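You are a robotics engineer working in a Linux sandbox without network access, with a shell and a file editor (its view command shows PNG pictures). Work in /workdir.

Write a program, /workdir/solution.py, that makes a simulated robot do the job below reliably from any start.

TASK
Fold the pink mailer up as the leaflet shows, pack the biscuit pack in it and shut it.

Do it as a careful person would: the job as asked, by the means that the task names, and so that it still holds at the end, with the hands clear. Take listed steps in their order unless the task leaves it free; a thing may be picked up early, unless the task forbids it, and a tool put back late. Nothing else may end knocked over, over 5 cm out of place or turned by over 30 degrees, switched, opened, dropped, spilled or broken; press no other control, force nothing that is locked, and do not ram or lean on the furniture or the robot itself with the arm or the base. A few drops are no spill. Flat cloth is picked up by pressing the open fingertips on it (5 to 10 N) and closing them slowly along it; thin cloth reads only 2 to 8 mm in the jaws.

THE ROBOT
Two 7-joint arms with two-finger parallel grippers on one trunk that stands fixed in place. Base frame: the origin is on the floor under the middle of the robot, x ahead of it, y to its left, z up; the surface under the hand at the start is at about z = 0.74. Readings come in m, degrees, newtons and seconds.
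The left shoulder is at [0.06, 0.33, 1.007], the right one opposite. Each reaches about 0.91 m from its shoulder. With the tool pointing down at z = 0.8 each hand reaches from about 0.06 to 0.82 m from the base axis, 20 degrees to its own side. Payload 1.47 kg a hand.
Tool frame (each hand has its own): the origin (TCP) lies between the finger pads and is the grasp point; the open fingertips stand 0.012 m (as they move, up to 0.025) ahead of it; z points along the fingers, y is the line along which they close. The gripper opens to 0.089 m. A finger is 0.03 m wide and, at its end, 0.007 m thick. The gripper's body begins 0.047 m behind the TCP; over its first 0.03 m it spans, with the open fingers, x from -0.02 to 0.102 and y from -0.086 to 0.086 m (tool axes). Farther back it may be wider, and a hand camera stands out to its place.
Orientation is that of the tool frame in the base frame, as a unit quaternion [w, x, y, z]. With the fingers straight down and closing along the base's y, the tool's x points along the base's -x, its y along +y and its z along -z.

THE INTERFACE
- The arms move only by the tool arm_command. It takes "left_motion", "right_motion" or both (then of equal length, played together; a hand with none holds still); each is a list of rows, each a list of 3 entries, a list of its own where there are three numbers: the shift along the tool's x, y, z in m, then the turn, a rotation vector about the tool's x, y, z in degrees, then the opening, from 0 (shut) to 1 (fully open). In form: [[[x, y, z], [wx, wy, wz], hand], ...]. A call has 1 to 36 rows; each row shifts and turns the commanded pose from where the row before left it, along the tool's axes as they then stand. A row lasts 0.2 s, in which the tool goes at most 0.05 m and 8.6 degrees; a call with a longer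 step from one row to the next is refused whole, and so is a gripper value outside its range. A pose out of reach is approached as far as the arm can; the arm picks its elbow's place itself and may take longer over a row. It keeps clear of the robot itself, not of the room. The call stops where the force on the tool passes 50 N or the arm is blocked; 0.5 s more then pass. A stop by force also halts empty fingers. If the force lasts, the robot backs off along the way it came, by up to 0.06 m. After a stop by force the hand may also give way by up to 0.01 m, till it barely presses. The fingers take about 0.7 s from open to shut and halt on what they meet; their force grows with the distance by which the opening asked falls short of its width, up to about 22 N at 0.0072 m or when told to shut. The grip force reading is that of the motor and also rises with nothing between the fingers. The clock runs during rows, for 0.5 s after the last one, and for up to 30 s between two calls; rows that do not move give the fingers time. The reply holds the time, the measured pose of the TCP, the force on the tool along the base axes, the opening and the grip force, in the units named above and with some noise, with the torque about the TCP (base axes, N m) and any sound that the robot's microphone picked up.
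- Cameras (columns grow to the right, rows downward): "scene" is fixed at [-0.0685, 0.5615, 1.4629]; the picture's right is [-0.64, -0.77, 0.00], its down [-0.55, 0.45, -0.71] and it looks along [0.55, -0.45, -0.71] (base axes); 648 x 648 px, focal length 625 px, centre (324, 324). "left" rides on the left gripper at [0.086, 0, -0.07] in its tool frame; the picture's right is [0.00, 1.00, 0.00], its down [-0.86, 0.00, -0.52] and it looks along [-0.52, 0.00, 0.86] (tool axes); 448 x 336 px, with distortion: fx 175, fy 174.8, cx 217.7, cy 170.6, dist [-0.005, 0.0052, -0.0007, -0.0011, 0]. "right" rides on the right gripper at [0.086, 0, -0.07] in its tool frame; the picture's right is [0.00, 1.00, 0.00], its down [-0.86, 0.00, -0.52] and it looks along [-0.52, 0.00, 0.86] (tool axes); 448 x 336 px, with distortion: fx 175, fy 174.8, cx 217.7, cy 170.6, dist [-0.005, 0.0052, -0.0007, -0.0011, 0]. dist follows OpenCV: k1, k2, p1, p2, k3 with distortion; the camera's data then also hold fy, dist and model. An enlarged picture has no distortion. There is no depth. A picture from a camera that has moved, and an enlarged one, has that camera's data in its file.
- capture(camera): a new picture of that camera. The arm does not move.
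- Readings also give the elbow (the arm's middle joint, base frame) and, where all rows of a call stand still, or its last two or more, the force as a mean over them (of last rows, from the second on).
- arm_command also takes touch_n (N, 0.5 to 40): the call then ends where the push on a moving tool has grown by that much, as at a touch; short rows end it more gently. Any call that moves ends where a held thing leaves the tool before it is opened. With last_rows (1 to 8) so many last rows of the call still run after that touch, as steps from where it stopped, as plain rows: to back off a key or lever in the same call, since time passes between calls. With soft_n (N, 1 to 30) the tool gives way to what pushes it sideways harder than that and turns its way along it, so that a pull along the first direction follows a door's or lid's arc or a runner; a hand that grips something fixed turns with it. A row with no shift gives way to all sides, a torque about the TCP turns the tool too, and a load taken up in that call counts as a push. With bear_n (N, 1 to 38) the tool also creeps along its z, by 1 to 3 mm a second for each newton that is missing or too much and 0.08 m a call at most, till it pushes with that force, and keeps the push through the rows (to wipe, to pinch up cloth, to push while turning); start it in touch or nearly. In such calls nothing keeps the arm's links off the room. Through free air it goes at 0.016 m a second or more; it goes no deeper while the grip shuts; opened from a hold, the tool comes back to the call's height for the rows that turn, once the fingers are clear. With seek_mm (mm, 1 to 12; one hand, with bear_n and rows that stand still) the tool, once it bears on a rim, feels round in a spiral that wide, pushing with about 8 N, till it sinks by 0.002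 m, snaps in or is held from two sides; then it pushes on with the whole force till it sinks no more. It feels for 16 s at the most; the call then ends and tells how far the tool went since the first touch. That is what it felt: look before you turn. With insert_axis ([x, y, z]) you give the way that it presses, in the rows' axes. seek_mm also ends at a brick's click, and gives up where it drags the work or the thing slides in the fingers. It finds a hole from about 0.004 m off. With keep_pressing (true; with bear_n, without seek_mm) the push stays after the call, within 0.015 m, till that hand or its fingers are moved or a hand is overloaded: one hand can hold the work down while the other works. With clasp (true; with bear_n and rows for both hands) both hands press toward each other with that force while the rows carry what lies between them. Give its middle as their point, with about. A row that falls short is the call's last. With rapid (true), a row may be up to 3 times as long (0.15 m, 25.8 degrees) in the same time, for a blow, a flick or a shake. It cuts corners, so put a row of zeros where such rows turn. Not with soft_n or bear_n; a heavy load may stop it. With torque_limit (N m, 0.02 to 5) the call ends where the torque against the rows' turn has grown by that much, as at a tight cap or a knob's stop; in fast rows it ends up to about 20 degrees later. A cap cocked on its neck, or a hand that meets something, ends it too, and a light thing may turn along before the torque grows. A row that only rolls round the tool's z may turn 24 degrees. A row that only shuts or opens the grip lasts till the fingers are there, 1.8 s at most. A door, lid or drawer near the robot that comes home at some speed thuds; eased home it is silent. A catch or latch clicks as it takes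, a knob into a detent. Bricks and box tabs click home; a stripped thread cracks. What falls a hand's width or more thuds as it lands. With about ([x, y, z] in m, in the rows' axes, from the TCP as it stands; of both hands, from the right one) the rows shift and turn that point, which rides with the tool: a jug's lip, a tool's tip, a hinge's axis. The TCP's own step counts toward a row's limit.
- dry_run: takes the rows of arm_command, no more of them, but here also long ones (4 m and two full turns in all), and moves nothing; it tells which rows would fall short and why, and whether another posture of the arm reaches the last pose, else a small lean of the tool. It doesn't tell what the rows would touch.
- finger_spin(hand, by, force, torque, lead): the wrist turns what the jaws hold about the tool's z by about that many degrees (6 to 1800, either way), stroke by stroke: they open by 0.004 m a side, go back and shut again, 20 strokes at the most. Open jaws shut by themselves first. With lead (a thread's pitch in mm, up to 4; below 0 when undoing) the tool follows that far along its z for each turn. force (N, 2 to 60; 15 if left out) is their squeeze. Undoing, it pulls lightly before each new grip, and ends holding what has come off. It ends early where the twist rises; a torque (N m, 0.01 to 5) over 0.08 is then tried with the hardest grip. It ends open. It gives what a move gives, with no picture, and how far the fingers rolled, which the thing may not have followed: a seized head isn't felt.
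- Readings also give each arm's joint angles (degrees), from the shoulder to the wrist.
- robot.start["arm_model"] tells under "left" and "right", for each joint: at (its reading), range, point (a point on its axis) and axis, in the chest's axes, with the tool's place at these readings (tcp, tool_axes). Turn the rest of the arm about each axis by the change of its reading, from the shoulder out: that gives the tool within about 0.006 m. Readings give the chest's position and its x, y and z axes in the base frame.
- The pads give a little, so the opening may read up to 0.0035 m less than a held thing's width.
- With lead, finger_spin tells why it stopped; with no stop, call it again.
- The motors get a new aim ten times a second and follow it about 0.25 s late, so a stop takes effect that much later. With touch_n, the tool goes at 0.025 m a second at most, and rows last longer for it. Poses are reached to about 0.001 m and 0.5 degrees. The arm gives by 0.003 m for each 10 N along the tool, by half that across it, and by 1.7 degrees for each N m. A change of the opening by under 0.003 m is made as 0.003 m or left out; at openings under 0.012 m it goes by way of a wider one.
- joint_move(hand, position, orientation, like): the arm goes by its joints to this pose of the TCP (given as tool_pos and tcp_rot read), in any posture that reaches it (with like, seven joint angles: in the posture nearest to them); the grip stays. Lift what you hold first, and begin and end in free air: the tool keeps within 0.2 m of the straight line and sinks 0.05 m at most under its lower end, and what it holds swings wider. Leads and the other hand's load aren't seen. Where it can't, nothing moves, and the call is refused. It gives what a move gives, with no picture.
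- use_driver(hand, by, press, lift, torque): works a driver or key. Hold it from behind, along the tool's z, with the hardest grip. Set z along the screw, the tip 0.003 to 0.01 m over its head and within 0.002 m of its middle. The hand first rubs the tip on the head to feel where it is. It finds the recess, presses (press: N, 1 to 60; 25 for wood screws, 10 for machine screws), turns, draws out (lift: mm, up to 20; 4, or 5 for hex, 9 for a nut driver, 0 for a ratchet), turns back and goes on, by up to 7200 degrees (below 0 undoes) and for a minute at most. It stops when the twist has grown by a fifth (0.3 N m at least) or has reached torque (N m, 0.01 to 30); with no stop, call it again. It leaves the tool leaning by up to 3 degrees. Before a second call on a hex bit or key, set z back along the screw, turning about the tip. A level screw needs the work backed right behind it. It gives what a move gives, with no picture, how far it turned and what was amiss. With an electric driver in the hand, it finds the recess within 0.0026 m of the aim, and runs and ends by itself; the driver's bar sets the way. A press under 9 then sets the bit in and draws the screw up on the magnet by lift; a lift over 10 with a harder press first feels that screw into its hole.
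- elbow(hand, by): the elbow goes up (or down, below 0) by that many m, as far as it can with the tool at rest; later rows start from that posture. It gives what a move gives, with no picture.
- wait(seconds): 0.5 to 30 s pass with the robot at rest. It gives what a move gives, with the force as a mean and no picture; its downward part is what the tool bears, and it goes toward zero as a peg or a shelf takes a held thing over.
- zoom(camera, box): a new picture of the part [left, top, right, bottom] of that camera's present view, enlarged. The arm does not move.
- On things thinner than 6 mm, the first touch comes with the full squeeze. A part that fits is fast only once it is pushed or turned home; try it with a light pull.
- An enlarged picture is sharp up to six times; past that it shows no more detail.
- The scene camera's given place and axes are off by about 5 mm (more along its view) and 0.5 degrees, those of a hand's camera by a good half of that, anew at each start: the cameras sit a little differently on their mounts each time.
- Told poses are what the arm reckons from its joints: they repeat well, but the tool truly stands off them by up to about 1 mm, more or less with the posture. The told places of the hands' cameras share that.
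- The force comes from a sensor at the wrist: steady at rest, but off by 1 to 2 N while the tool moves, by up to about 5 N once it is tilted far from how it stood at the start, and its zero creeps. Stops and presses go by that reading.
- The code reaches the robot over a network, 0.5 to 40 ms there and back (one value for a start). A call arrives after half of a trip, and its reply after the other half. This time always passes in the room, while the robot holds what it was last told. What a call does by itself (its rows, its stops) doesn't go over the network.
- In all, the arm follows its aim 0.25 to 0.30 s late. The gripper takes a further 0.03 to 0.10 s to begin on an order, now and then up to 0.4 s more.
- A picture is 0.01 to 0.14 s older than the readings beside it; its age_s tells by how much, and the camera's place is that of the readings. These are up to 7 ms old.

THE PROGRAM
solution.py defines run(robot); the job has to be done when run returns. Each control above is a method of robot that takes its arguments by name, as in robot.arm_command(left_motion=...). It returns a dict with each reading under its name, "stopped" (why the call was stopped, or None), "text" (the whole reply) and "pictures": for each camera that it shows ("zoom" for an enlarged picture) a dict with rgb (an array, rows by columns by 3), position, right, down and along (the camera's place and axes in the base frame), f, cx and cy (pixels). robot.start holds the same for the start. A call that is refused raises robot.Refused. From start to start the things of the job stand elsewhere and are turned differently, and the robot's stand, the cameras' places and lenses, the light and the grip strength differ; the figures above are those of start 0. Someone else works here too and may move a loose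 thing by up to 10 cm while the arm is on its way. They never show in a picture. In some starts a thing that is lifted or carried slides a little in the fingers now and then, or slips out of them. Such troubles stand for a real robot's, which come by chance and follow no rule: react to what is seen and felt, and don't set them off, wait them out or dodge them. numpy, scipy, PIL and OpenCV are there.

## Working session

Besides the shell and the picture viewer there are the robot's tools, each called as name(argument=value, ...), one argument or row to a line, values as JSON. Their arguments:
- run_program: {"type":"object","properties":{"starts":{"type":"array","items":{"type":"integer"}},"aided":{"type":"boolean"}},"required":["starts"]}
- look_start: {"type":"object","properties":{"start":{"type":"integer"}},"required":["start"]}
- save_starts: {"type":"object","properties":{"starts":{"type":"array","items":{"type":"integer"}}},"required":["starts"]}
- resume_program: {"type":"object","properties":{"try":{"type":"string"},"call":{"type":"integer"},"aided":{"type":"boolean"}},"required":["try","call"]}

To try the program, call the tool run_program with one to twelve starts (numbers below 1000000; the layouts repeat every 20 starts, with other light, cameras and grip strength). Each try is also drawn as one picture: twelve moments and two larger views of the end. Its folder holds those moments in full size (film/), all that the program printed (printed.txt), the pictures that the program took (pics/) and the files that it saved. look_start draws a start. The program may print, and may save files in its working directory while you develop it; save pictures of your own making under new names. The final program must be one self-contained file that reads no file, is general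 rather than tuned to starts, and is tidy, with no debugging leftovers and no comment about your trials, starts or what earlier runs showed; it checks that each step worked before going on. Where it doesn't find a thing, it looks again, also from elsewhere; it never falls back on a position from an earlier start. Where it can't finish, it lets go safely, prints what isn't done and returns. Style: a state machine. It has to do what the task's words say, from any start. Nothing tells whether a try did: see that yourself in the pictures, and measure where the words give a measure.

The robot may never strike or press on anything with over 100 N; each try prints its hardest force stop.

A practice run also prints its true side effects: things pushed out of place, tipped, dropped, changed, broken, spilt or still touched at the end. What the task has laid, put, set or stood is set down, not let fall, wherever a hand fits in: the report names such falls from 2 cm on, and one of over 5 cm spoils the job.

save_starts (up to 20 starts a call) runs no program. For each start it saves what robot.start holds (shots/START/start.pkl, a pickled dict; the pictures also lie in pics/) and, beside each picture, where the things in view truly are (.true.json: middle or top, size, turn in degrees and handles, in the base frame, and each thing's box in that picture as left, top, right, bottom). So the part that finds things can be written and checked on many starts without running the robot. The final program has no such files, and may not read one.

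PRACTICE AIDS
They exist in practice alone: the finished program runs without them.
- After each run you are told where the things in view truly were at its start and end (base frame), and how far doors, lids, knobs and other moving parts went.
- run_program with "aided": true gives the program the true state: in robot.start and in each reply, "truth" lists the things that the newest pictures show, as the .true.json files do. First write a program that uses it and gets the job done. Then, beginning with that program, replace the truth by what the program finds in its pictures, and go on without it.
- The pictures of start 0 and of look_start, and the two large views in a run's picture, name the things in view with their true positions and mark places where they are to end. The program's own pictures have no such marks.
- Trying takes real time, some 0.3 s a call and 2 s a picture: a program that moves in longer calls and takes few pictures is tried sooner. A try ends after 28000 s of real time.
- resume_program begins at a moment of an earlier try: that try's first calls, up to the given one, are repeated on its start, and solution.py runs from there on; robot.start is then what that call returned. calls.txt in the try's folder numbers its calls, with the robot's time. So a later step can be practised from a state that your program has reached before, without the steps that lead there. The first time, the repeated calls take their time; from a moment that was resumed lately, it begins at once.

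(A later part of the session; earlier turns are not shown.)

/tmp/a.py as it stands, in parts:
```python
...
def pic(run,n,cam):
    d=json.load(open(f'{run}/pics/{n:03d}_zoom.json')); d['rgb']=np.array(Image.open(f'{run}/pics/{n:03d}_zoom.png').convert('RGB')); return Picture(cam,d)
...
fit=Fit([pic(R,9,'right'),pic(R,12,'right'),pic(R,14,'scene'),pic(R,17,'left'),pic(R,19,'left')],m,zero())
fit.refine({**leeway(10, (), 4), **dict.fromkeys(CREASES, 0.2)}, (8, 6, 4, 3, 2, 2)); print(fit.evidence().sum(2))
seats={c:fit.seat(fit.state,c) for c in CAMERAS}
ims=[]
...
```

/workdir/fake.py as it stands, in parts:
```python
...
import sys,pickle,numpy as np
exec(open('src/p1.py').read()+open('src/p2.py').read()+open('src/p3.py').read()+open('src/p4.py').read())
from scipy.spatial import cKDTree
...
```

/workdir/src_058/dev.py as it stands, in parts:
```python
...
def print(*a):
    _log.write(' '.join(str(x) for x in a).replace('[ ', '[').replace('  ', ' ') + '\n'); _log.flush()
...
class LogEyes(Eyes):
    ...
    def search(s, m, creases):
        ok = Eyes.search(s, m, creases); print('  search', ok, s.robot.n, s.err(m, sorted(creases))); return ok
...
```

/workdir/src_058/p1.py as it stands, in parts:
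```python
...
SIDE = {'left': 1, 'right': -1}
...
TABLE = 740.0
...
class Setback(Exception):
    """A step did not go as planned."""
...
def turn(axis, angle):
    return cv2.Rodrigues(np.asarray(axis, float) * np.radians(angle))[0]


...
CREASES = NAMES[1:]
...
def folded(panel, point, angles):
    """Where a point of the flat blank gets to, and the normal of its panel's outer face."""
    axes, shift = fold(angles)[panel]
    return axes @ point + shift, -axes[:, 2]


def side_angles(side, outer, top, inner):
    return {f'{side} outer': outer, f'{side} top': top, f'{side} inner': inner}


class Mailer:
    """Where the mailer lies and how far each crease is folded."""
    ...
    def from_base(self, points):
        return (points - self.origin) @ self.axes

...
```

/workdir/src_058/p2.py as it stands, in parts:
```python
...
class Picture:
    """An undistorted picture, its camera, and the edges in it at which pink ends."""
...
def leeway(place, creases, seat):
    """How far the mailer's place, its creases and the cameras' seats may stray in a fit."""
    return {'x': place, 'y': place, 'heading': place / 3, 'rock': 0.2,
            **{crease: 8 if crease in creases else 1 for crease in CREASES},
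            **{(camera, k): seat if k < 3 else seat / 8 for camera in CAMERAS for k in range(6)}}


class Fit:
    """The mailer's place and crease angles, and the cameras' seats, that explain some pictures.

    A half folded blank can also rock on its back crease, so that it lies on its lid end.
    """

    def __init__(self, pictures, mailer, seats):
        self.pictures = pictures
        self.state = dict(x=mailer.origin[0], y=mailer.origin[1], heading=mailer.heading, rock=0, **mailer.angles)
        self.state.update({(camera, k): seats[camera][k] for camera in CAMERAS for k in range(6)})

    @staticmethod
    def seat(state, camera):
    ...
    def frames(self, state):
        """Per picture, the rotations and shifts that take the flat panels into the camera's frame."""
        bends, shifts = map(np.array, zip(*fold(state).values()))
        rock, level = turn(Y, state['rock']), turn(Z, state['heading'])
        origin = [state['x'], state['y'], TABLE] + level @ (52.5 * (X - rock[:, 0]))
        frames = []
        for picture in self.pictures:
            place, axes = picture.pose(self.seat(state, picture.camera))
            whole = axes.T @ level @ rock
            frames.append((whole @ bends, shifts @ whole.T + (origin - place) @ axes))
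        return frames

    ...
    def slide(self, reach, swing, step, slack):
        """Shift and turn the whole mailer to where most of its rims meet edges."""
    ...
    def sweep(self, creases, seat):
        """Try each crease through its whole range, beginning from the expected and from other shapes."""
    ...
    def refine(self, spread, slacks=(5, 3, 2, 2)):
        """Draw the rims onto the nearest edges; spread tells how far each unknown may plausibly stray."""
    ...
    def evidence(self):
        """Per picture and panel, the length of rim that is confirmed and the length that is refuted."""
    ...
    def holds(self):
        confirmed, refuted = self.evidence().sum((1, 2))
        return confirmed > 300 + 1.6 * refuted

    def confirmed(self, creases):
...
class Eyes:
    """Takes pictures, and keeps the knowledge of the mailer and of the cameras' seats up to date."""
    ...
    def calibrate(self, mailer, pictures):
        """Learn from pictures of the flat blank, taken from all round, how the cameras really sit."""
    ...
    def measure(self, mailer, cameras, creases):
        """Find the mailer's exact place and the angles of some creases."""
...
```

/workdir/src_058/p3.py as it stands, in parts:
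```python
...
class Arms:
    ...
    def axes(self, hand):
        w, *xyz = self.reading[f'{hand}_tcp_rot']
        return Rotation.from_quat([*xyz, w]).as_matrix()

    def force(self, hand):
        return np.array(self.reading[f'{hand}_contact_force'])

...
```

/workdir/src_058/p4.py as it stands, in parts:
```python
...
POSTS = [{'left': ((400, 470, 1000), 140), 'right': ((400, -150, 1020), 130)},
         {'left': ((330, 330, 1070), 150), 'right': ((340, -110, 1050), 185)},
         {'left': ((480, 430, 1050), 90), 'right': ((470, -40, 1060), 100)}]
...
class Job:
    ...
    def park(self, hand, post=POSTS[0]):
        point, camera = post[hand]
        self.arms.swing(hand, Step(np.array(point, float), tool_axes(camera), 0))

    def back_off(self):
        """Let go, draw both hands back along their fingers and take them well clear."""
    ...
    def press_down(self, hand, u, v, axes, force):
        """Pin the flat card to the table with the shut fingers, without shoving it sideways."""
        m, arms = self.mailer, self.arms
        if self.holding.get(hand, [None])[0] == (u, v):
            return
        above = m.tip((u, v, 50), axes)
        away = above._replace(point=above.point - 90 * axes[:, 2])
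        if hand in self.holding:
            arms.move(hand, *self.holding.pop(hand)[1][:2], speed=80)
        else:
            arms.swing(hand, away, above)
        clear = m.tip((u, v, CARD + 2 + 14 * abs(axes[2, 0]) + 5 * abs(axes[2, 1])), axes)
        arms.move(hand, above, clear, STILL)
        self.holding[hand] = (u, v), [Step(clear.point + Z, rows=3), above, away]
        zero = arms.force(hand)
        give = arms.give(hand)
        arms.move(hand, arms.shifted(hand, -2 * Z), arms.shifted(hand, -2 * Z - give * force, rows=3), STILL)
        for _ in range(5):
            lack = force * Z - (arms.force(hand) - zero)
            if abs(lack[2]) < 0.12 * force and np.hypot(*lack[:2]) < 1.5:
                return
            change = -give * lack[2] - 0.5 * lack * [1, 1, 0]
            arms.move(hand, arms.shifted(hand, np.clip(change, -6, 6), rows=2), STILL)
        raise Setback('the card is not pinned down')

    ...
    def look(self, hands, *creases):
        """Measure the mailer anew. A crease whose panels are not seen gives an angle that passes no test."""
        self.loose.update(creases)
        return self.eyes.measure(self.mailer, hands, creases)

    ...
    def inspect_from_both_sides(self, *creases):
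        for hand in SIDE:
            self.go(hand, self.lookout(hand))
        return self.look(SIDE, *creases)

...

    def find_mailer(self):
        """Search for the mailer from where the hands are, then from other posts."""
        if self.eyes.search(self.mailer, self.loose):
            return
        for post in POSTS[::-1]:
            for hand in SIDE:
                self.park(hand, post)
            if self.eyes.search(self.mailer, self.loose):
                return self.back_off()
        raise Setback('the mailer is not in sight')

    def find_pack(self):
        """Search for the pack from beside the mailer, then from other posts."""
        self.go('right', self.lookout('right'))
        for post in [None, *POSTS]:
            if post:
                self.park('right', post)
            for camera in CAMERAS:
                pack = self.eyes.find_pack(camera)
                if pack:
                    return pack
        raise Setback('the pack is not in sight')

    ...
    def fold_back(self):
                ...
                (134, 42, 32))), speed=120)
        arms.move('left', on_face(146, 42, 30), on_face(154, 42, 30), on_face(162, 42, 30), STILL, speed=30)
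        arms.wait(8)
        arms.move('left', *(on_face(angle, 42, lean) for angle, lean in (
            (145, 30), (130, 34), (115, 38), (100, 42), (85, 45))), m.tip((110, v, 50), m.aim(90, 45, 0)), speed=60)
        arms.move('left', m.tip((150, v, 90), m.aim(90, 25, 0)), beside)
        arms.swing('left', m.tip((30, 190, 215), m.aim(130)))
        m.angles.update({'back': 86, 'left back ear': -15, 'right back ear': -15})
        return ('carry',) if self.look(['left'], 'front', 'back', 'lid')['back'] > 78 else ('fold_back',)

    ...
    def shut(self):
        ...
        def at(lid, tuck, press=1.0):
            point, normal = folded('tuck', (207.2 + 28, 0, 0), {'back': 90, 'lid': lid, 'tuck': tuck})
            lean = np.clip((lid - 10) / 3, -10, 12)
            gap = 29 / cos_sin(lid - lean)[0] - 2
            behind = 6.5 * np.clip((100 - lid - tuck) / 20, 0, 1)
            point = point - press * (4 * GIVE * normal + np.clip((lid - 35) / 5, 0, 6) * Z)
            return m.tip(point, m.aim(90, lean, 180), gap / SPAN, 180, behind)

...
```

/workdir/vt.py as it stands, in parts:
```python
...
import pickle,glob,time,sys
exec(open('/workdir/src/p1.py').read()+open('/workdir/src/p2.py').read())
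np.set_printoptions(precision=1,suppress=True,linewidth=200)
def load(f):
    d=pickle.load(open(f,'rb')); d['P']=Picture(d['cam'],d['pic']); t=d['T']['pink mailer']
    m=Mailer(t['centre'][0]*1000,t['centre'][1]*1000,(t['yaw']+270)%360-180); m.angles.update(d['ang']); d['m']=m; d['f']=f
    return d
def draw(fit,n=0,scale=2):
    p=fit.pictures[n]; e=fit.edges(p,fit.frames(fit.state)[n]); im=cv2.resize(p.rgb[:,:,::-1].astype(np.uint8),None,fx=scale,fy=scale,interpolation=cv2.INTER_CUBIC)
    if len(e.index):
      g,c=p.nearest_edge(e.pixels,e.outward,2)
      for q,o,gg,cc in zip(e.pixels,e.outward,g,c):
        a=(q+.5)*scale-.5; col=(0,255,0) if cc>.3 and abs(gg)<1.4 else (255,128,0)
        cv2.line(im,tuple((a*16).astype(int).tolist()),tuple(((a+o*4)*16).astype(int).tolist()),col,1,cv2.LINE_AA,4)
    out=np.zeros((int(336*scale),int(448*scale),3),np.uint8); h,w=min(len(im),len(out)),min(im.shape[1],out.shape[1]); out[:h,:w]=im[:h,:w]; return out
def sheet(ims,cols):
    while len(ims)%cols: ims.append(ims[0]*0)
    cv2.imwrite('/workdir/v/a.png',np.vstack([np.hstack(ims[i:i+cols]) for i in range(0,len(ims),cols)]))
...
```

```bash
cd /workdir && python - <<'E'
import pickle,glob,collections
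o=collections.defaultdict(list)
for f in sorted(glob.glob('runs/05[13]*/v*.pkl')):
    d=pickle.load(open(f,'rb')); t=d['now'].get('pink mailer')
    if t: o[d['state']].append((t['tilt'],round(t['centre'][2]*1000)))
for k,v in o.items(): print(k,collections.Counter(v).most_common())
print(t)
E
```

```text
('survey',) [((0, 741), 34)]
('crease_back',) [((0, 742), 16), ((0, 741), 16)]
('crease_front',) [((0, 741), 36), ((0, 742), 3)]
('fold_front',) [((0, 741), 16)]
('fold_back',) [((0, 741), 8)]
('carry',) [((0, 742), 10), ((0, 741), 2)]
('fold_ear', 'left', 'back') [((0, 742), 16)]
('fold_ear', 'left', 'front') [((0, 742), 16)]
('fold_ear', 'right', 'back') [((0, 742), 16), ((0, 741), 4)]
('fold_ear', 'right', 'front') [((0, 742), 16)]
('square_back',) [((0, 742), 16)]
('raise_side', 'right') [((0, 742), 15), ((1, 742), 1)]
('roll_side', 'right') [((0, 742), 8)]
('raise_side', 'left') [((0, 742), 15), ((0, 741), 1)]
('roll_side', 'left') [((0, 742), 7), ((0, 741), 1)]
('fold_wing', 'left') [((0, 742), 10), ((0, 741), 6)]
('fold_wing', 'right') [((0, 742), 10)]
('fold_tuck',) [((0, 742), 16)]
('pack',) [((0, 741), 52)]
('shut',) [((0, 741), 47)]
None [((0, 741), 6)]
{'name': 'pink mailer', 'centre': [0.406, 0.215, 0.741], 'size': [0.186, 0.105, 0.003], 'yaw': -120.0, 'tilt': 0, 'foot_top_z': [0.74, 0.743]}
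```

```bash
cd /workdir && cat > /tmp/c.py <<'E'
exec(open('/tmp/a.py').read().split('ims=[]')[0])
def bel():
    m=Mailer(393,204,-26.6); m.angles.update({**side_angles('left',90,82,98),**side_angles('right',90,82,98),'front':90,'back':89,'lid':0,'left wing':93,'right wing':93},**{f'{s} {x} ear':90 for s in SIDE for x in('front','back')}); return m
P=[pic(R,247,'right')]; ims=[]
for cr,seat in ((('lid','right wing'),.4),(('back','lid','tuck','right wing'),.4),(('back','lid','tuck','right wing'),4)):
    fit=Fit(P,bel(),seats); fit.slide(12, 6, 3, 2); fit.refine(leeway(4, (), 0.4), (4, 3)); fit.sweep(cr, seat); fit.refine(leeway(4,cr,seat),(8,6,4,3,2))
    print(fit.evidence().sum(2).round().tolist(),{k:round(float(v),1) for k,v in fit.state.items() if k in('x','y','heading','rock',*cr)},fit.seat(fit.state,'right')-seats['right'])
    ims.append(draw(fit,0,1.6))
a,b=(pic(R,n,'right').rgb for n in (237,247)); ims.append(cv2.resize(((a+b)/2)[:,:,::-1].astype(np.uint8),ims[0].shape[1::-1]))
sheet(ims,2)
E
python /tmp/c.py; cat runs/058_start113/pics/237_zoom.json; sed -n 196,214p runs/058_start113/calls.txt | cut -c1-150
```

```text
[[1041.1 1206.5  580.5 1174.3 1202.7]
 [  76.4   52.9  437.7   68.7   54.4]]
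[[877.0], [533.0]] {'x': 392.8, 'y': 204.2, 'heading': -26.3, 'rock': -0.0, 'lid': -1.6, 'right wing': 101.3} [ 0.  -0.2  0.4  0.   0.   0. ]
[[926.0], [490.0]] {'x': 392.9, 'y': 204.3, 'heading': -26.4, 'rock': -0.0, 'back': 90.3, 'lid': -0.3, 'tuck': -5.3, 'right wing': 101.7} [ 0.  -0.2  0.4  0.   0.   0. ]
[[1223.0], [222.0]] {'x': 395.5, 'y': 210.4, 'heading': -26.6, 'rock': -0.1, 'back': 89.8, 'lid': -1.4, 'tuck': -0.8, 'right wing': 93.0} [-4.4 -3.   5.8  0.2  2.   1.3]
{"position": [0.2523, 0.0948, 1.0489], "right": [0.4473, 0.8944, 0.0022], "down": [0.7653, -0.3841, 0.5166], "along": [0.4628, -0.2294, -0.8563], "f": 287.4, "cx": 68.1, "cy": 188.4, "age_s": 0.103}196 437.6 s joint_move
197 438.7 s arm_command
198 438.7 s zoom
199 443.4 s joint_move
200 444.8 s arm_command
201 446.3 s arm_command
202 449.9 s arm_command
203 454.4 s wait
204 456.7 s arm_command
205 457.7 s arm_command
206 460.9 s joint_move
207 460.9 s zoom
208 463.8 s joint_move
209 467.1 s arm_command
210 468.7 s arm_command
211 471.0 s joint_move
212 472.1 s arm_command
213 472.1 s zoom
214 472.2 s zoom
```

View /workdir/v/a.png

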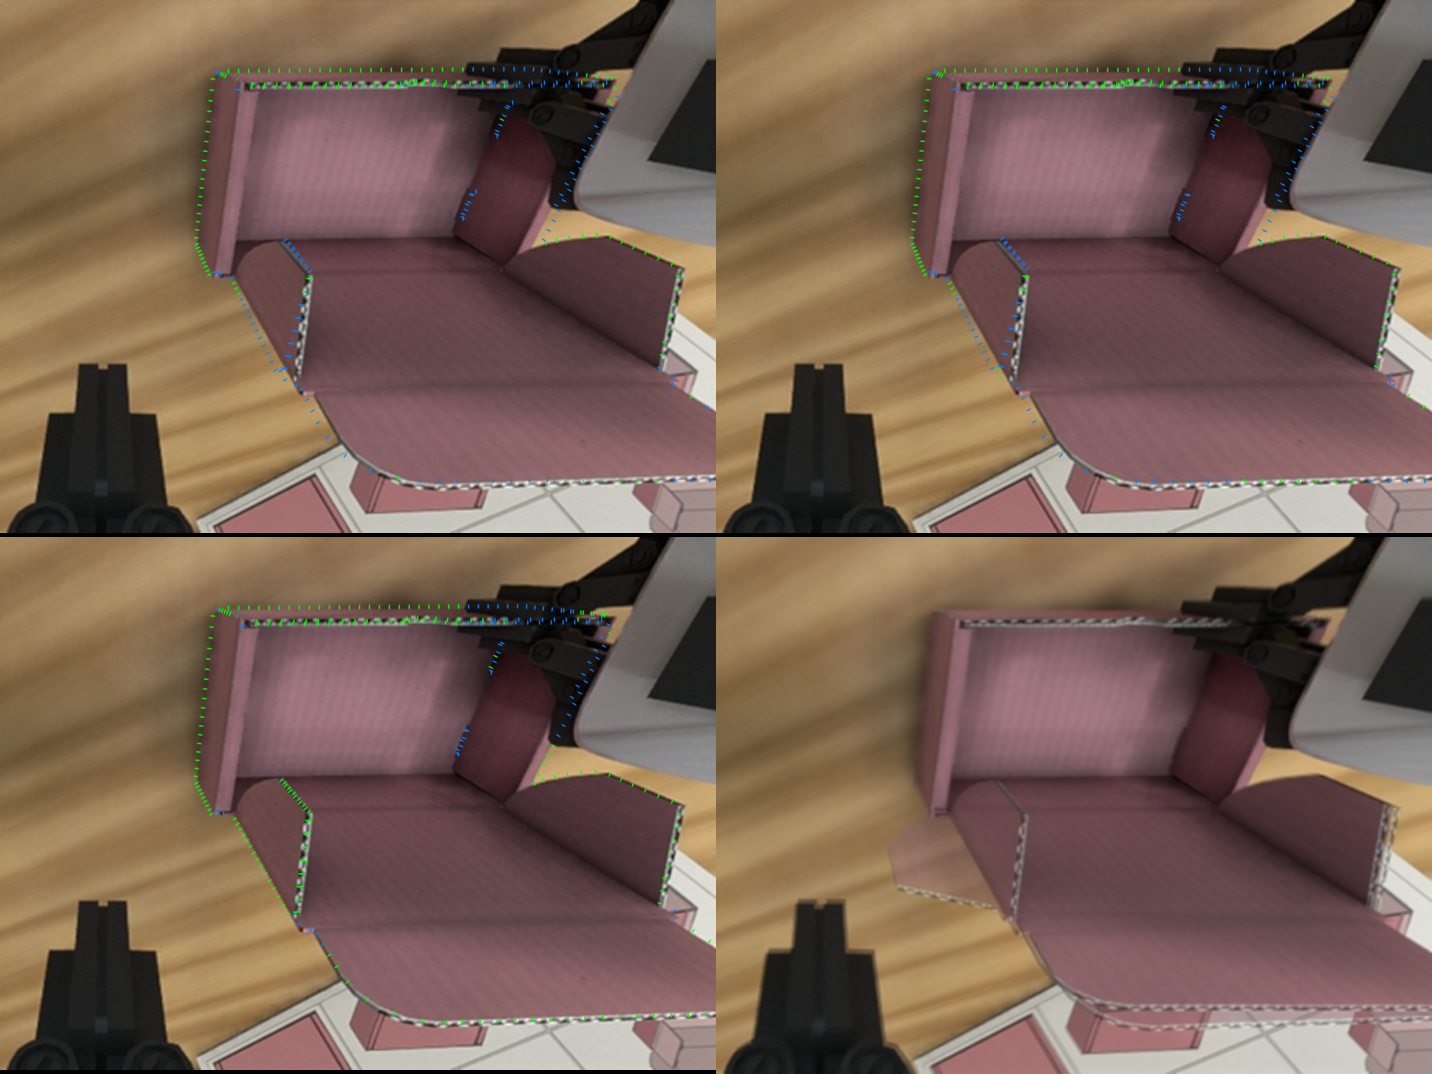

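```bash
cd /workdir && cat > /tmp/c.py <<'E'
exec(open('/tmp/a.py').read().split('ims=[]')[0])
a,b=(pic(R,n,'right') for n in (237,247))
K=lambda p: np.array([[p.f,0,p.centre[0]],[0,p.f,p.centre[1]],[0,0,1]])
H=K(a)@a.axes.T@b.axes@np.linalg.inv(K(b))
w=cv2.warpPerspective(b.rgb,H,tuple(a.size))
g=lambda x:x.mean(2)
im=np.dstack([g(a.rgb),g(w),g(w)])*1.3
cv2.imwrite('v/a.png',cv2.resize(np.clip(im,0,255).astype(np.uint8),None,fx=2,fy=2,interpolation=cv2.INTER_CUBIC))
E
python /tmp/c.py
```

```text
[[1041.1 1206.5  580.5 1174.3 1202.7]
 [  76.4   52.9  437.7   68.7   54.4]]
```

View /workdir/v/a.png

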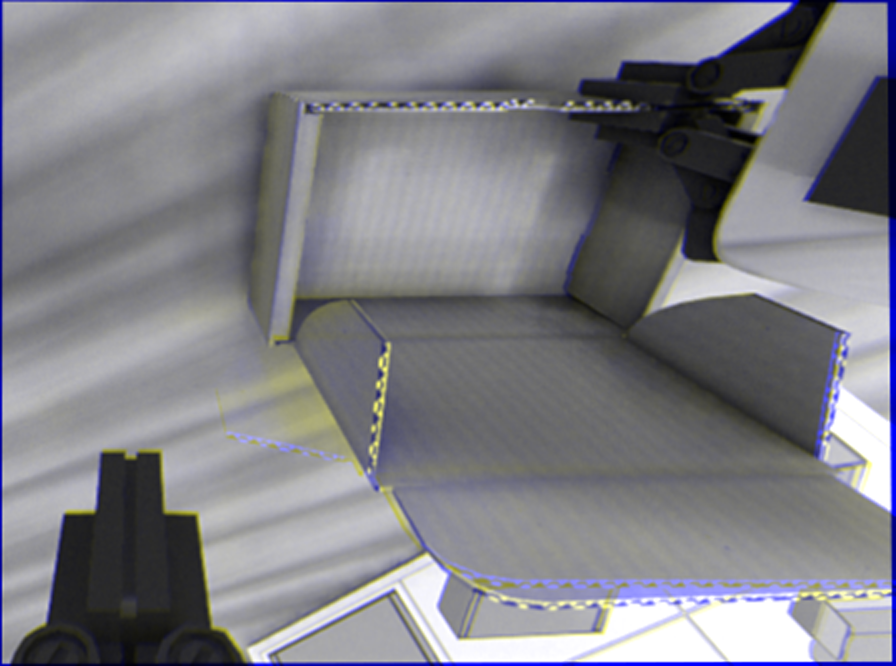

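```bash
cd /workdir && python - <<'E'
s=open('src/p2.py').read()
s=s.replace("""    return {'x': place, 'y': place, 'heading': place / 3, 'rock': 0.2,
""","""    return {'x': place, 'y': place, 'heading': place / 3, 'rock': 0.2, 'roll': 0.5,
""")
s=s.replace("""    A half folded blank can also rock on its back crease, so that it lies on its lid end.
""","""    A half folded blank can also rock on its back crease, so that it lies on its lid end,
    and a box that is held by one wall can roll a little onto either side.
""")
s=s.replace("""        self.state = dict(x=mailer.origin[0], y=mailer.origin[1], heading=mailer.heading, rock=0, **mailer.angles)
""","""        x, y, _ = mailer.origin
        self.state = dict(x=x, y=y, heading=mailer.heading, rock=0, roll=0, **mailer.angles)
""")
s=s.replace("""        rock, level = turn(Y, state['rock']), turn(Z, state['heading'])
        origin = [state['x'], state['y'], TABLE] + level @ (52.5 * (X - rock[:, 0]))
""","""        tilt, level = turn([state['roll'], state['rock'], 0], 1), turn(Z, state['heading'])
        origin = [state['x'], state['y'], TABLE + 93 * abs(tilt[2, 1])] + level @ (52.5 * (X - tilt[:, 0]))
""")
s=s.replace("whole = axes.T @ level @ rock","whole = axes.T @ level @ tilt")
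s=s.replace("""        confirmed, refuted = self.evidence().sum((1, 2))
        return confirmed > 300 + 1.6 * refuted
""","""        \"\"\"Whether the pictures bear the fit out; one in which the mailer is hidden does not count.\"\"\"
        confirmed, refuted = self.evidence().sum(2)
        return np.maximum(0, confirmed - 1.6 * refuted).sum() > 300
""")
s=s.replace("fit.refine(leeway(4, (), 0.4), (4, 3))","fit.refine(leeway(4, (), 0.4), (6, 4, 3))")
s=s.replace("**dict.fromkeys(CREASES, 0.2)}","**dict.fromkeys([*CREASES, 'roll'], 0.2)}")
open('src/p2.py','w').write(s)
E
cat > vtest.py <<'E'
"""offline re-evaluation of all logged looks: python vtest.py srcdir run-globs"""
import os; os.environ['OMP_NUM_THREADS']='1'
import sys,pickle,glob,time
SRC=sys.argv[1]
exec(open(f'/workdir/{SRC}/p1.py').read()+open(f'/workdir/{SRC}/p2.py').read())
np.set_printoptions(precision=1,suppress=True,linewidth=200)
def ab(n): return ''.join(w[0] for w in n.split()).upper()
LAST=[None]; _h=Fit.holds
def h(s): LAST[0]=s; return _h(s)
Fit.holds=h
def one(r):
    D=[pickle.load(open(f,'rb'))|{'f':f} for f in sorted(glob.glob(r+'/v*.pkl'))]
    def truth(d):
        t=d['T']['pink mailer']; m=Mailer(t['centre'][0]*1000,t['centre'][1]*1000,(t['yaw']+270)%360-180); m.angles.update(d['ang']); return m
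    E=Eyes.__new__(Eyes); cal=[d for d in D if d['state']==('survey',) and d['tag'] is None]
    cal=cal[-5:] if len(cal)>=5 else cal
    E.calibrate(truth(cal[0]),[Picture(d['cam'],d['pic']) for d in cal]); G=[]; out=[]
    for d in D:
        if d['tag'] is None: continue
        if G and G[-1][0]['tag']==d['tag']: G[-1].append(d)
        else: G.append([d])
    for g in G:
        o,hd,a=g[0]['belief']; m=Mailer(o[0],o[1],hd); m.angles.update(a); P={d['cam']:Picture(d['cam'],d['pic']) for d in g}
        E.view=lambda c,p=None:P[c]; cr=g[0]['tag'][1]; t=truth(g[-1])
        try: got=E.measure(m,list(P),cr)
        except Setback: got=None
        f=LAST[0]; s=f.state; e=np.r_[t.from_base(np.array([s['x'],s['y'],740]))[:2],s['heading']-t.heading]; c,rf=f.evidence().sum(2)
        out.append(dict(f=g[-1]['f'],state=g[0]['state'],e=e,net=np.maximum(0,c-1.6*rf).sum(),ok=got is not None,roll=s.get('roll',0),seen='pink mailer' in g[-1]['now'],
                        da={k:(s[k]-t.angles[k],got is not None and not np.isnan(got[k]),t.angles[k]) for k in cr}))
    return out
if __name__=='__main__':
    from multiprocessing import Pool
    R=[r for p in sys.argv[2:] for r in sorted(glob.glob('runs/'+p))]
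    with Pool(2) as p: O=sum(p.map(one,R,1),[])
    E=np.array([o['e'] for o in O if o['seen']]); print(len(O),'looks; rms',np.sqrt((E**2).mean(0)).round(2),'max',abs(E).max(0),'net min',np.sort([o['net'] for o in O])[:8].round(),'roll rms %.2f'%np.sqrt(np.mean([o['roll']**2 for o in O])))
    from collections import defaultdict
    A=defaultdict(list)
    for o in O:
        for k,v in o['da'].items(): A[k.split()[-1]].append(v[0])
    print(' '.join('%s %.1f/%.0f'%(k,np.sqrt(np.mean(np.square(v))),np.abs(v).max()) for k,v in A.items()))
    for o in O:
        bad=[f'{ab(k)}={v[2]:.0f}{v[0]:+.0f}'+'?'*(not v[1]) for k,v in o['da'].items() if not v[1] or abs(v[0])>(5 if k.split()[-1] not in('top','inner') else 20)]
        if bad or not o['ok'] or o['net']<400 or o['seen'] and (np.hypot(*o['e'][:2])>2.6 or abs(o['e'][2])>1.3): print(o['f'][5:-4],*o['state'],o['e'],'net%.0f'%o['net'],'roll%.1f'%o['roll'],*bad)
E
time python vtest.py src_058 '051*' '053*'; time python vtest.py src '051*' '053*'
sed -i 's/(4, 3)); fit.sweep/(6, 4, 3)); fit.sweep/' vt.py; python /tmp/a.py | grep -v "^   "
```

```text
278 looks; rms [0.8 0.8 0.5] max [3.1 2.3 1.1] net min [390. 394. 483. 486. 507. 507. 540. 546.] roll rms 0.00
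front 0.8/2 back 0.4/1 lid 0.9/3 ear 2.5/6 outer 1.2/3 top 23.9/56 inner 34.1/87 wing 0.8/1 tuck 2.3/8
051_start26/v133 fold_ear left front [0.1 0.3 0. ] net607 roll0.0 LFE=-13+6?
051_start26/v155 fold_ear right front [-0.5 -1.2 -0.2] net984 roll0.0 RFE=-12+1?
051_start26/v189 roll_side right [ 0.  -0.8 -0.1] net783 roll0.0 RT=80-50? RI=99-87?
051_start26/v217 roll_side left [0.8 0.2 0.1] net705 roll0.0 LT=80+0? LI=99-1?
051_start26/v285 shut [-0.1  0.3  0.1] net1478 roll0.0 T=88+0?
051_start26/v287 shut [-0.2  0.1  0. ] net2673 roll0.0 T=88+5?
051_start33/v091 fold_ear left front [1.1 1.2 0.9] net834 roll0.0 LFE=-10+2?
051_start33/v147 roll_side right [-0.3  0.8  0.6] net912 roll0.0 RT=80-56? RI=99-54?
051_start33/v175 roll_side left [1.6 0.4 0.7] net695 roll0.0 LT=81-24? LI=98-0?
051_start33/v219 pack [3.1 1.  0.8] net807 roll0.0
051_start33/v243 shut [-1.   1.1  0.7] net1473 roll0.0 T=88+0?
051_start33/v245 shut [0.1 0.7 0.7] net2657 roll0.0 T=88-6
051_start39/v089 fold_ear left front [ 0.5  0.8 -0.2] net727 roll0.0 LFE=-11-1?
051_start39/v145 roll_side right [ 0.3 -0.1 -0.3] net822 roll0.0 RT=81-54? RI=98-86?
051_start39/v173 roll_side left [ 0.6  0.2 -0.2] net674 roll0.0 LT=81-41? LI=98-0?
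051_start39/v241 shut [ 0.7  0.4 -0.1] net1461 roll0.0 T=88-5
051_start39/v243 shut [ 0.5  0.1 -0.2] net2592 roll0.0 T=88-1?
051_start44/v089 fold_ear left front [-0.4  0.8  0.1] net665 roll0.0 LFE=-11+5?
051_start44/v146 roll_side right [ 0.4 -1.  -0.2] net922 roll0.0 RT=80-54? RI=99-71?
051_start44/v174 roll_side left [-0.2 -0.5  0. ] net697 roll0.0 LT=81-3? LI=98-0?
051_start44/v261 shut [ 0.5  0.3 -0.2] net1457 roll0.0 T=88-5
051_start44/v263 shut [ 0.3 -0.1 -0.2] net2768 roll0.0 T=88-1?
051_start52/v088 fold_ear left front [1.  1.5 0.8] net604 roll0.0 LFE=-12+5?
051_start52/v110 fold_ear right front [-0.8 -0.6  0.6] net1092 roll0.0 RFE=-12+2?
051_start52/v146 roll_side right [-0.7  0.2  0.5] net862 roll0.0 RT=80-41? RI=99-87?
051_start52/v175 roll_side left [1.9 0.3 0.7] net652 roll0.0 LT=80+0? LI=99-1?
051_start52/v219 pack [2.7 0.8 0.6] net758 roll0.0
051_start52/v243 shut [-0.6  0.6  0.9] net1426 roll0.0 T=88-0?
051_start52/v245 shut [0.4 0.1 0.8] net2678 roll0.0 T=88+8?
051_start67/v070 fold_back [-1.3  2.2 -0.8] net390 roll0.0
051_start67/v087 fold_ear left front [-1.2  0.9 -0.6] net664 roll0.0 LFE=-8+1?
051_start67/v145 roll_side right [ 1.7  0.5 -0.8] net649 roll0.0 RT=80-53? RI=99-83?
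051_start67/v173 roll_side left [-1.3  1.1 -0.5] net620 roll0.0 LT=81+1? LI=98-0?
051_start67/v241 shut [ 1.4  0.4 -0.7] net1463 roll0.0 T=88+1?
051_start67/v243 shut [-0.   0.6 -0.6] net2586 roll0.0 T=88+2?
053_start26/v115 fold_ear left front [-0.3  1.2  0. ] net573 roll0.0 LFE=-12+5?
053_start26/v283 shut [-0.1  0.3 -0.5] net2678 roll0.0 T=88+2?
053_start38/v073 fold_back [-0.   0.6  0.2] net394 roll0.0
053_start38/v298 shut [ 0.4  0.3 -0.1] net2822 roll0.0 T=88+2?
Still running in the background as job /tmp/bash_jobs.1000/862aa77dfc49 (pid 8149).
real	5m48.878s
user	10m53.163s
sys	0m0.974s
```

```bash
cat /tmp/bash_jobs.1000/862aa77dfc49/stdout | sed -n '43,$p' | grep -v "roll_side\|T=88\|FE=-"
```

```text
front 0.8/2 back 0.4/1 lid 0.9/3 ear 2.5/6 outer 1.2/3 top 24.4/56 inner 34.5/95 wing 0.7/1 tuck 5.2/26
051_start33/v219 pack [3.1 0.9 0.8] net793 roll-0.1
051_start52/v219 pack [2.7 0.7 0.6] net758 roll-0.0
051_start67/v070 fold_back [-1.3  2.2 -0.8] net394 roll0.1
[[1041.2 1206.4  573.3 1182.2 1202.5]
 [  70.4   52.9  444.5   61.    54.4]]
237 [1093.4  241. ] {'x': np.float64(393.4), 'y': np.float64(204.0), 'heading': np.float64(-26.8), 'lid': np.float64(-0.0), 'left wing': np.float64(93.3), 'right wing': np.float64(-0.4)}
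247 [1134.7  265.8] {'x': np.float64(392.2), 'y': np.float64(203.1), 'heading': np.float64(-26.6), 'lid': np.float64(-0.9), 'left wing': np.float64(93.5), 'right wing': np.float64(93.1)}
253 [382.6  33.1] {'x': np.float64(398.1), 'y': np.float64(204.5), 'heading': np.float64(-29.3), 'lid': np.float64(-0.3), 'left wing': np.float64(93.0), 'right wing': np.float64(90.9)}
265 [273.7  66.6] {'x': np.float64(398.5), 'y': np.float64(204.9), 'heading': np.float64(-29.4), 'lid': np.float64(0.0), 'left wing': np.float64(93.0), 'right wing': np.float64(92.3)}
266 [404.4  46.2] {'x': np.float64(399.1), 'y': np.float64(204.5), 'heading': np.float64(-29.2), 'lid': np.float64(0.4), 'left wing': np.float64(93.1), 'right wing': np.float64(99.3)}
229 [1075.9  161.3] {'x': np.float64(391.9), 'y': np.float64(203.8), 'heading': np.float64(-26.6), 'lid': np.float64(-0.7), 'left wing': np.float64(94.3), 'right wing': np.float64(0.2)}
```

```bash
cd /workdir && sed -n '42p' /tmp/bash_jobs.1000/862aa77dfc49/stdout; python - <<'E'
s=open('src/p4.py').read()
s=s.replace("""        return ('carry',) if self.look(['left'], 'front', 'back', 'lid')['back'] > 78 else ('fold_back',)""","""        return ('carry',) if self.look(SIDE, 'front', 'back', 'lid')['back'] > 78 else ('fold_back',)""")
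old=s[s.index("    def find_mailer(self):"):s.index("    def find_pack(self):")]
new='''    def find_mailer(self):
        """Search for the mailer from where the hands are, then from other posts, and see how it is folded."""
        for post in [None, *POSTS[1:]]:
            for hand in post or ():
                self.park(hand, post)
            if self.eyes.search(self.mailer, self.loose):
                if self.loose:
                    self.inspect_from_both_sides(*self.loose)
                if self.loose or post:
                    self.back_off()
                return
        raise Setback('the mailer is not in sight')

'''
s=s.replace(old,new)
open('src/p4.py','w').write(s)
E
sed -n 1,40p runs/053_start26/log.txt | cut -c1-170
```

```text
278 looks; rms [0.8 0.8 0.5] max [3.1 2.4 1.1] net min [394. 409. 503. 505. 506. 512. 518. 529.] roll rms 0.10
 search True 3 301 161 -1 e[-2.8 -0.8 -0.2] 2140/103 
== survey call 3 t=0
 calib 301 161 -1 e[-0.3 0.5 -0.3] 2140/103 
== crease_back call 16 t=22
 look 25 301 161 -1 e[-0.2 0.1 -0.5] 1158/368 F=-0+1 B=0+0
 look 39 300 161 -1 e[0.1 0.4 -0.5] 1253/411 F=1+1 B=19-0
== crease_front call 39 t=58
 look 41 300 161 -1 e[0.1 0.4 -0.5] 1253/403 F=1+1 B=19-0
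Setback in "crease front": the card is not pinned down
 search True 64 301 161 -1 e[0.8 1.3 0. ] 2122/157 B=19-0 F=20-0
== crease_front call 64 t=98
 look 73 301 161 -1 e[0.1 0.8 -0.1] 1337/443 F=20-0 B=19-0
== fold_front call 73 t=115
 look 80 302 161 0 e[0.3 0.3 -0.2] 1835/433 F=86+0 B=19-0
== fold_back call 80 t=134
 look 95 302 161 0 e[-0.1 2.2 0.1] 801/185 F=86+1 B=90-1 L=-0+2
== carry call 95 t=179
 look 102 302 161 0 e[-0.3 0.3 0.1] 1419/392 
 look 106 401 210 -27 e[0.6 1. 0.2] 1217/361 B=87-1 L=-0+2
== fold_ear left back call 106 t=202
 look 107 401 210 -27 e[0.3 1. 0.2] 1197/342 B=87-1 L=-0+1 LBE=-21-1
 look 114 402 209 -27 e[-0.4 1.1 -0. ] 1196/410 B=79-1 L=-0+1 LBE=91+3
== fold_ear left front call 114 t=226
 look 115 402 209 -27 e[-0.4 1.2 -0. ] 1167/379 F=90+1 L=-0+1 LFE=-12+5?
 look 122 401 209 -27 e[0.3 1. -0. ] 1212/309 F=90+2 L=-0+1 LFE=92+4
== fold_ear right back call 122 t=247
 look 130 401 209 -27 e[-0.2 -0.9 -0.1] 2314/722 
 look 132 401 209 -27 e[-0.8 -0.8 -0.2] 1636/289 B=79-0 L=-0+0 RBE=-21-1
 look 139 401 209 -27 e[-0.4 -1. -0.2] 1640/338 B=79-0 L=-0+0 RBE=94+2
== fold_ear right front call 139 t=287
 look 140 401 209 -27 e[-0.2 -0.9 -0.3] 1617/357 F=90+1 L=-0-0 RFE=-12+1
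 look 147 401 209 -27 e[0.5 -0.9 -0.3] 1680/322 F=90+1 L=-0-0 RFE=93+2
== square_back call 147 t=308
 look 148 401 209 -27 e[0.5 -1. -0.3] 1695/321 B=79-0 L=-0-0
 look 152 401 209 -27 e[0.2 -0.8 -0.3] 1596/315 B=89-0 L=1-0
== raise_side right call 152 t=321
 look 153 401 209 -27 e[0.1 -0.9 -0.3] 1693/351 RO=0+0 RT=1+1 RI=-0+0
 look 164 401 209 -27 e[0.3 -0.5 -0.1] 1696/384 RO=44-0 RT=24-1 RI=2+2
== roll_side right call 164 t=345
 STOP 166 stopped in row 19 (right hand): the held thing left the tool; the commanded pose is now the measured one
```

```bash
cd /workdir && ./B 'VERBOSE=1' 'RESUME="/workdir/runs/053_start26/s039.pkl"' 'STOP_AT=lambda s,j: s[0]=="fold_front" or j.tries[s]>1'
```

```text
(no output)
```

resume_program(
  try="053_start26",
  call=39,
  aided=true,
)

```text
start 26: the program ran to its end; ended at 81 s after 16 calls; force stops 0; side effects: mailer is still touched; picture: runs/059_start26/film.png
truly, at the start (base frame, m): pink mailer middle [0.301, 0.161, 0.741], turned -91.0 degrees; biscuit pack middle [0.439, -0.167, 0.75], turned 147.0 degrees; pink mailer inside top [0.305, 0.161, 0.743], turned -91.0 degrees; pink mailer left lid wing middle [0.46, 0.259, 0.741], turned to 0.0 degrees (shut 90.0, open 0.0); pink mailer left back ear middle [0.381, 0.272, 0.741], turned to 0.0 degrees (shut 90.0, open 0.0); pink mailer left wall top middle [0.304, 0.311, 0.741], turned to 0.0 degrees (shut 90.0, open 0.0); pink mailer left inner wall middle [0.304, 0.34, 0.741], turned to 0.0 degrees (shut 90.0, open 0.0); pink mailer left outer wall middle [0.303, 0.281, 0.741], turned to -0.0 degrees (shut 90.0, open 0.0); pink mailer lid middle [0.457, 0.158, 0.741], turned to -0.0 degrees (shut 90.0, open 0.0); pink mailer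 right lid wing middle [0.456, 0.057, 0.741], turned to 0.0 degrees (shut 90.0, open 0.0); pink mailer back wall middle [0.38, 0.159, 0.741], turned to -0.0 degrees (shut 90.0, open 0.0); pink mailer right back ear middle [0.376, 0.047, 0.741], turned to 0.0 degrees (shut 90.0, open 0.0); pink mailer tuck flap middle [0.531, 0.156, 0.741], turned to -0.0 degrees (shut 90.0, open 0.0); pink mailer right inner wall middle [0.297, -0.018, 0.741], turned to 0.0 degrees (shut 90.0, open 0.0); pink mailer right wall top middle [0.297, 0.011, 0.741], turned to 0.0 degrees (shut 90.0, open 0.0); pink mailer right outer wall middle [0.298, 0.041, 0.741], turned to -0.0 degrees (shut 90.0, open 0.0)
truly, at the end (base frame, m): pink mailer middle [0.301, 0.162, 0.741], turned -91.0 degrees; biscuit pack middle [0.439, -0.167, 0.75], turned 147.0 degrees; pink mailer inside top [0.305, 0.161, 0.743], turned -91.0 degrees; pink mailer left outer wall middle [0.303, 0.282, 0.742], turned to 0.4 degrees (shut 90.0, open 0.0); pink mailer left back ear middle [0.379, 0.273, 0.75], turned to 0.1 degrees (shut 90.0, open 0.0); pink mailer left wall top middle [0.303, 0.311, 0.742], turned to -0.0 degrees (shut 90.0, open 0.0); pink mailer back wall middle [0.379, 0.16, 0.75], turned to 18.9 degrees (shut 90.0, open 0.0); pink mailer left inner wall middle [0.303, 0.341, 0.742], turned to -0.0 degrees (shut 90.0, open 0.0); pink mailer left front ear middle [0.226, 0.275, 0.75], turned to -0.0 degrees (shut 90.0, open 0.0); pink mailer left lid wing middle [0.454, 0.26, 0.775], turned to 0.1 degrees (shut 90.0, open 0.0); pink mailer front wall middle [0.224, 0.163, 0.75], turned to 19.2 degrees (shut 90.0, open 0.0); pink mailer right front ear middle [0.223, 0.05, 0.75], turned to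 0.0 degrees (shut 90.0, open 0.0); pink mailer lid middle [0.452, 0.159, 0.775], turned to 0.0 degrees (shut 90.0, open 0.0); pink mailer right outer wall middle [0.299, 0.042, 0.742], turned to 0.6 degrees (shut 90.0, open 0.0); pink mailer right wall top middle [0.299, 0.012, 0.742], turned to -0.0 degrees (shut 90.0, open 0.0); pink mailer right back ear middle [0.375, 0.048, 0.75], turned to 0.4 degrees (shut 90.0, open 0.0)
truly, parts that move: pink mailer left lid wing turns from 90 (shut) to 0 (open) degrees: 0 at the start, 0 to 0.1 on the way, 0.1 at the end; pink mailer left back ear turns from 90 (shut) to 0 (open) degrees: 0 at the start, 0 to 0.1 on the way, 0.1 at the end; pink mailer left wall top turns from 90 (shut) to 0 (open) degrees: 0 at the start, 0 to 0 on the way, -0 at the end; pink mailer left inner wall turns from 90 (shut) to 0 (open) degrees: 0 at the start, 0 to 0 on the way, -0 at the end; pink mailer left outer wall turns from 90 (shut) to 0 (open) degrees: -0 at the start, -0 to 2.5 on the way, 0.4 at the end; pink mailer lid turns from 90 (shut) to 0 (open) degrees: -0 at the start, -0 to 0.3 on the way, 0 at the end; pink mailer right lid wing turns from 90 (shut) to 0 (open) degrees: 0 at the start, 0 to 0.3 on the way, 0.3 at the end; pink mailer back wall turns from 90 (shut) to 0 (open) degrees: -0 at the start, -0 to 51.9 on the way, 18.9 at the end
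```

```bash
cd /workdir && cat runs/$(ls runs | tail -1)/log.txt
```

```text
== crease_front call 39 t=58
 look 41 300 161 -1 e[0.1 0.5 -0.5] 1253/410 F=1+1 B=19-0
  43 r [-11.1 -0.5  0.5] w46.8
  44 r [-12.  -0.6 -0.1] w47.3
  45 r [-12.1 -4.7  5.2] w47.3
  46 r [-8.2 -3.2 3.1] w46.3
  50 l [0.9 -7.5 37.4] w0.0
  51 l [-1.7 4.7 23.6] w0.0
  52 l [0.2 -2.3 28.5] w0.0
  53 l [-0.3 -0.1 28.9] w0.0
 look 55 301 162 -1 e[0.1 -0.2 -0. ] 1380/407 F=19-0 B=19-0
== fold_front call 55 t=80
end t=80 301 162 -1 t0 B=19 F=19
```

```bash
cd /workdir && python - <<'E'
s=open('src/p4.py').read()
s=s.replace("""        for _ in range(5):
            lack = force * Z - (arms.force(hand) - zero)""","""        for _ in range(8):
            lack = force * Z - (arms.force(hand) - zero)""")
s=s.replace("""            change = -give * lack[2] - 0.5 * lack * [1, 1, 0]
""","""            change = -0.75 * give * lack[2] - 0.38 * lack * [1, 1, 0]
""")
s=s.replace("np.clip((lid - 35) / 5, 0, 6) * Z","np.clip((lid - 35) / 4.5, 0, 7) * Z")
open('src/p4.py','w').write(s)
E
./B 'VERBOSE=1'
```

```text
(no output)
```

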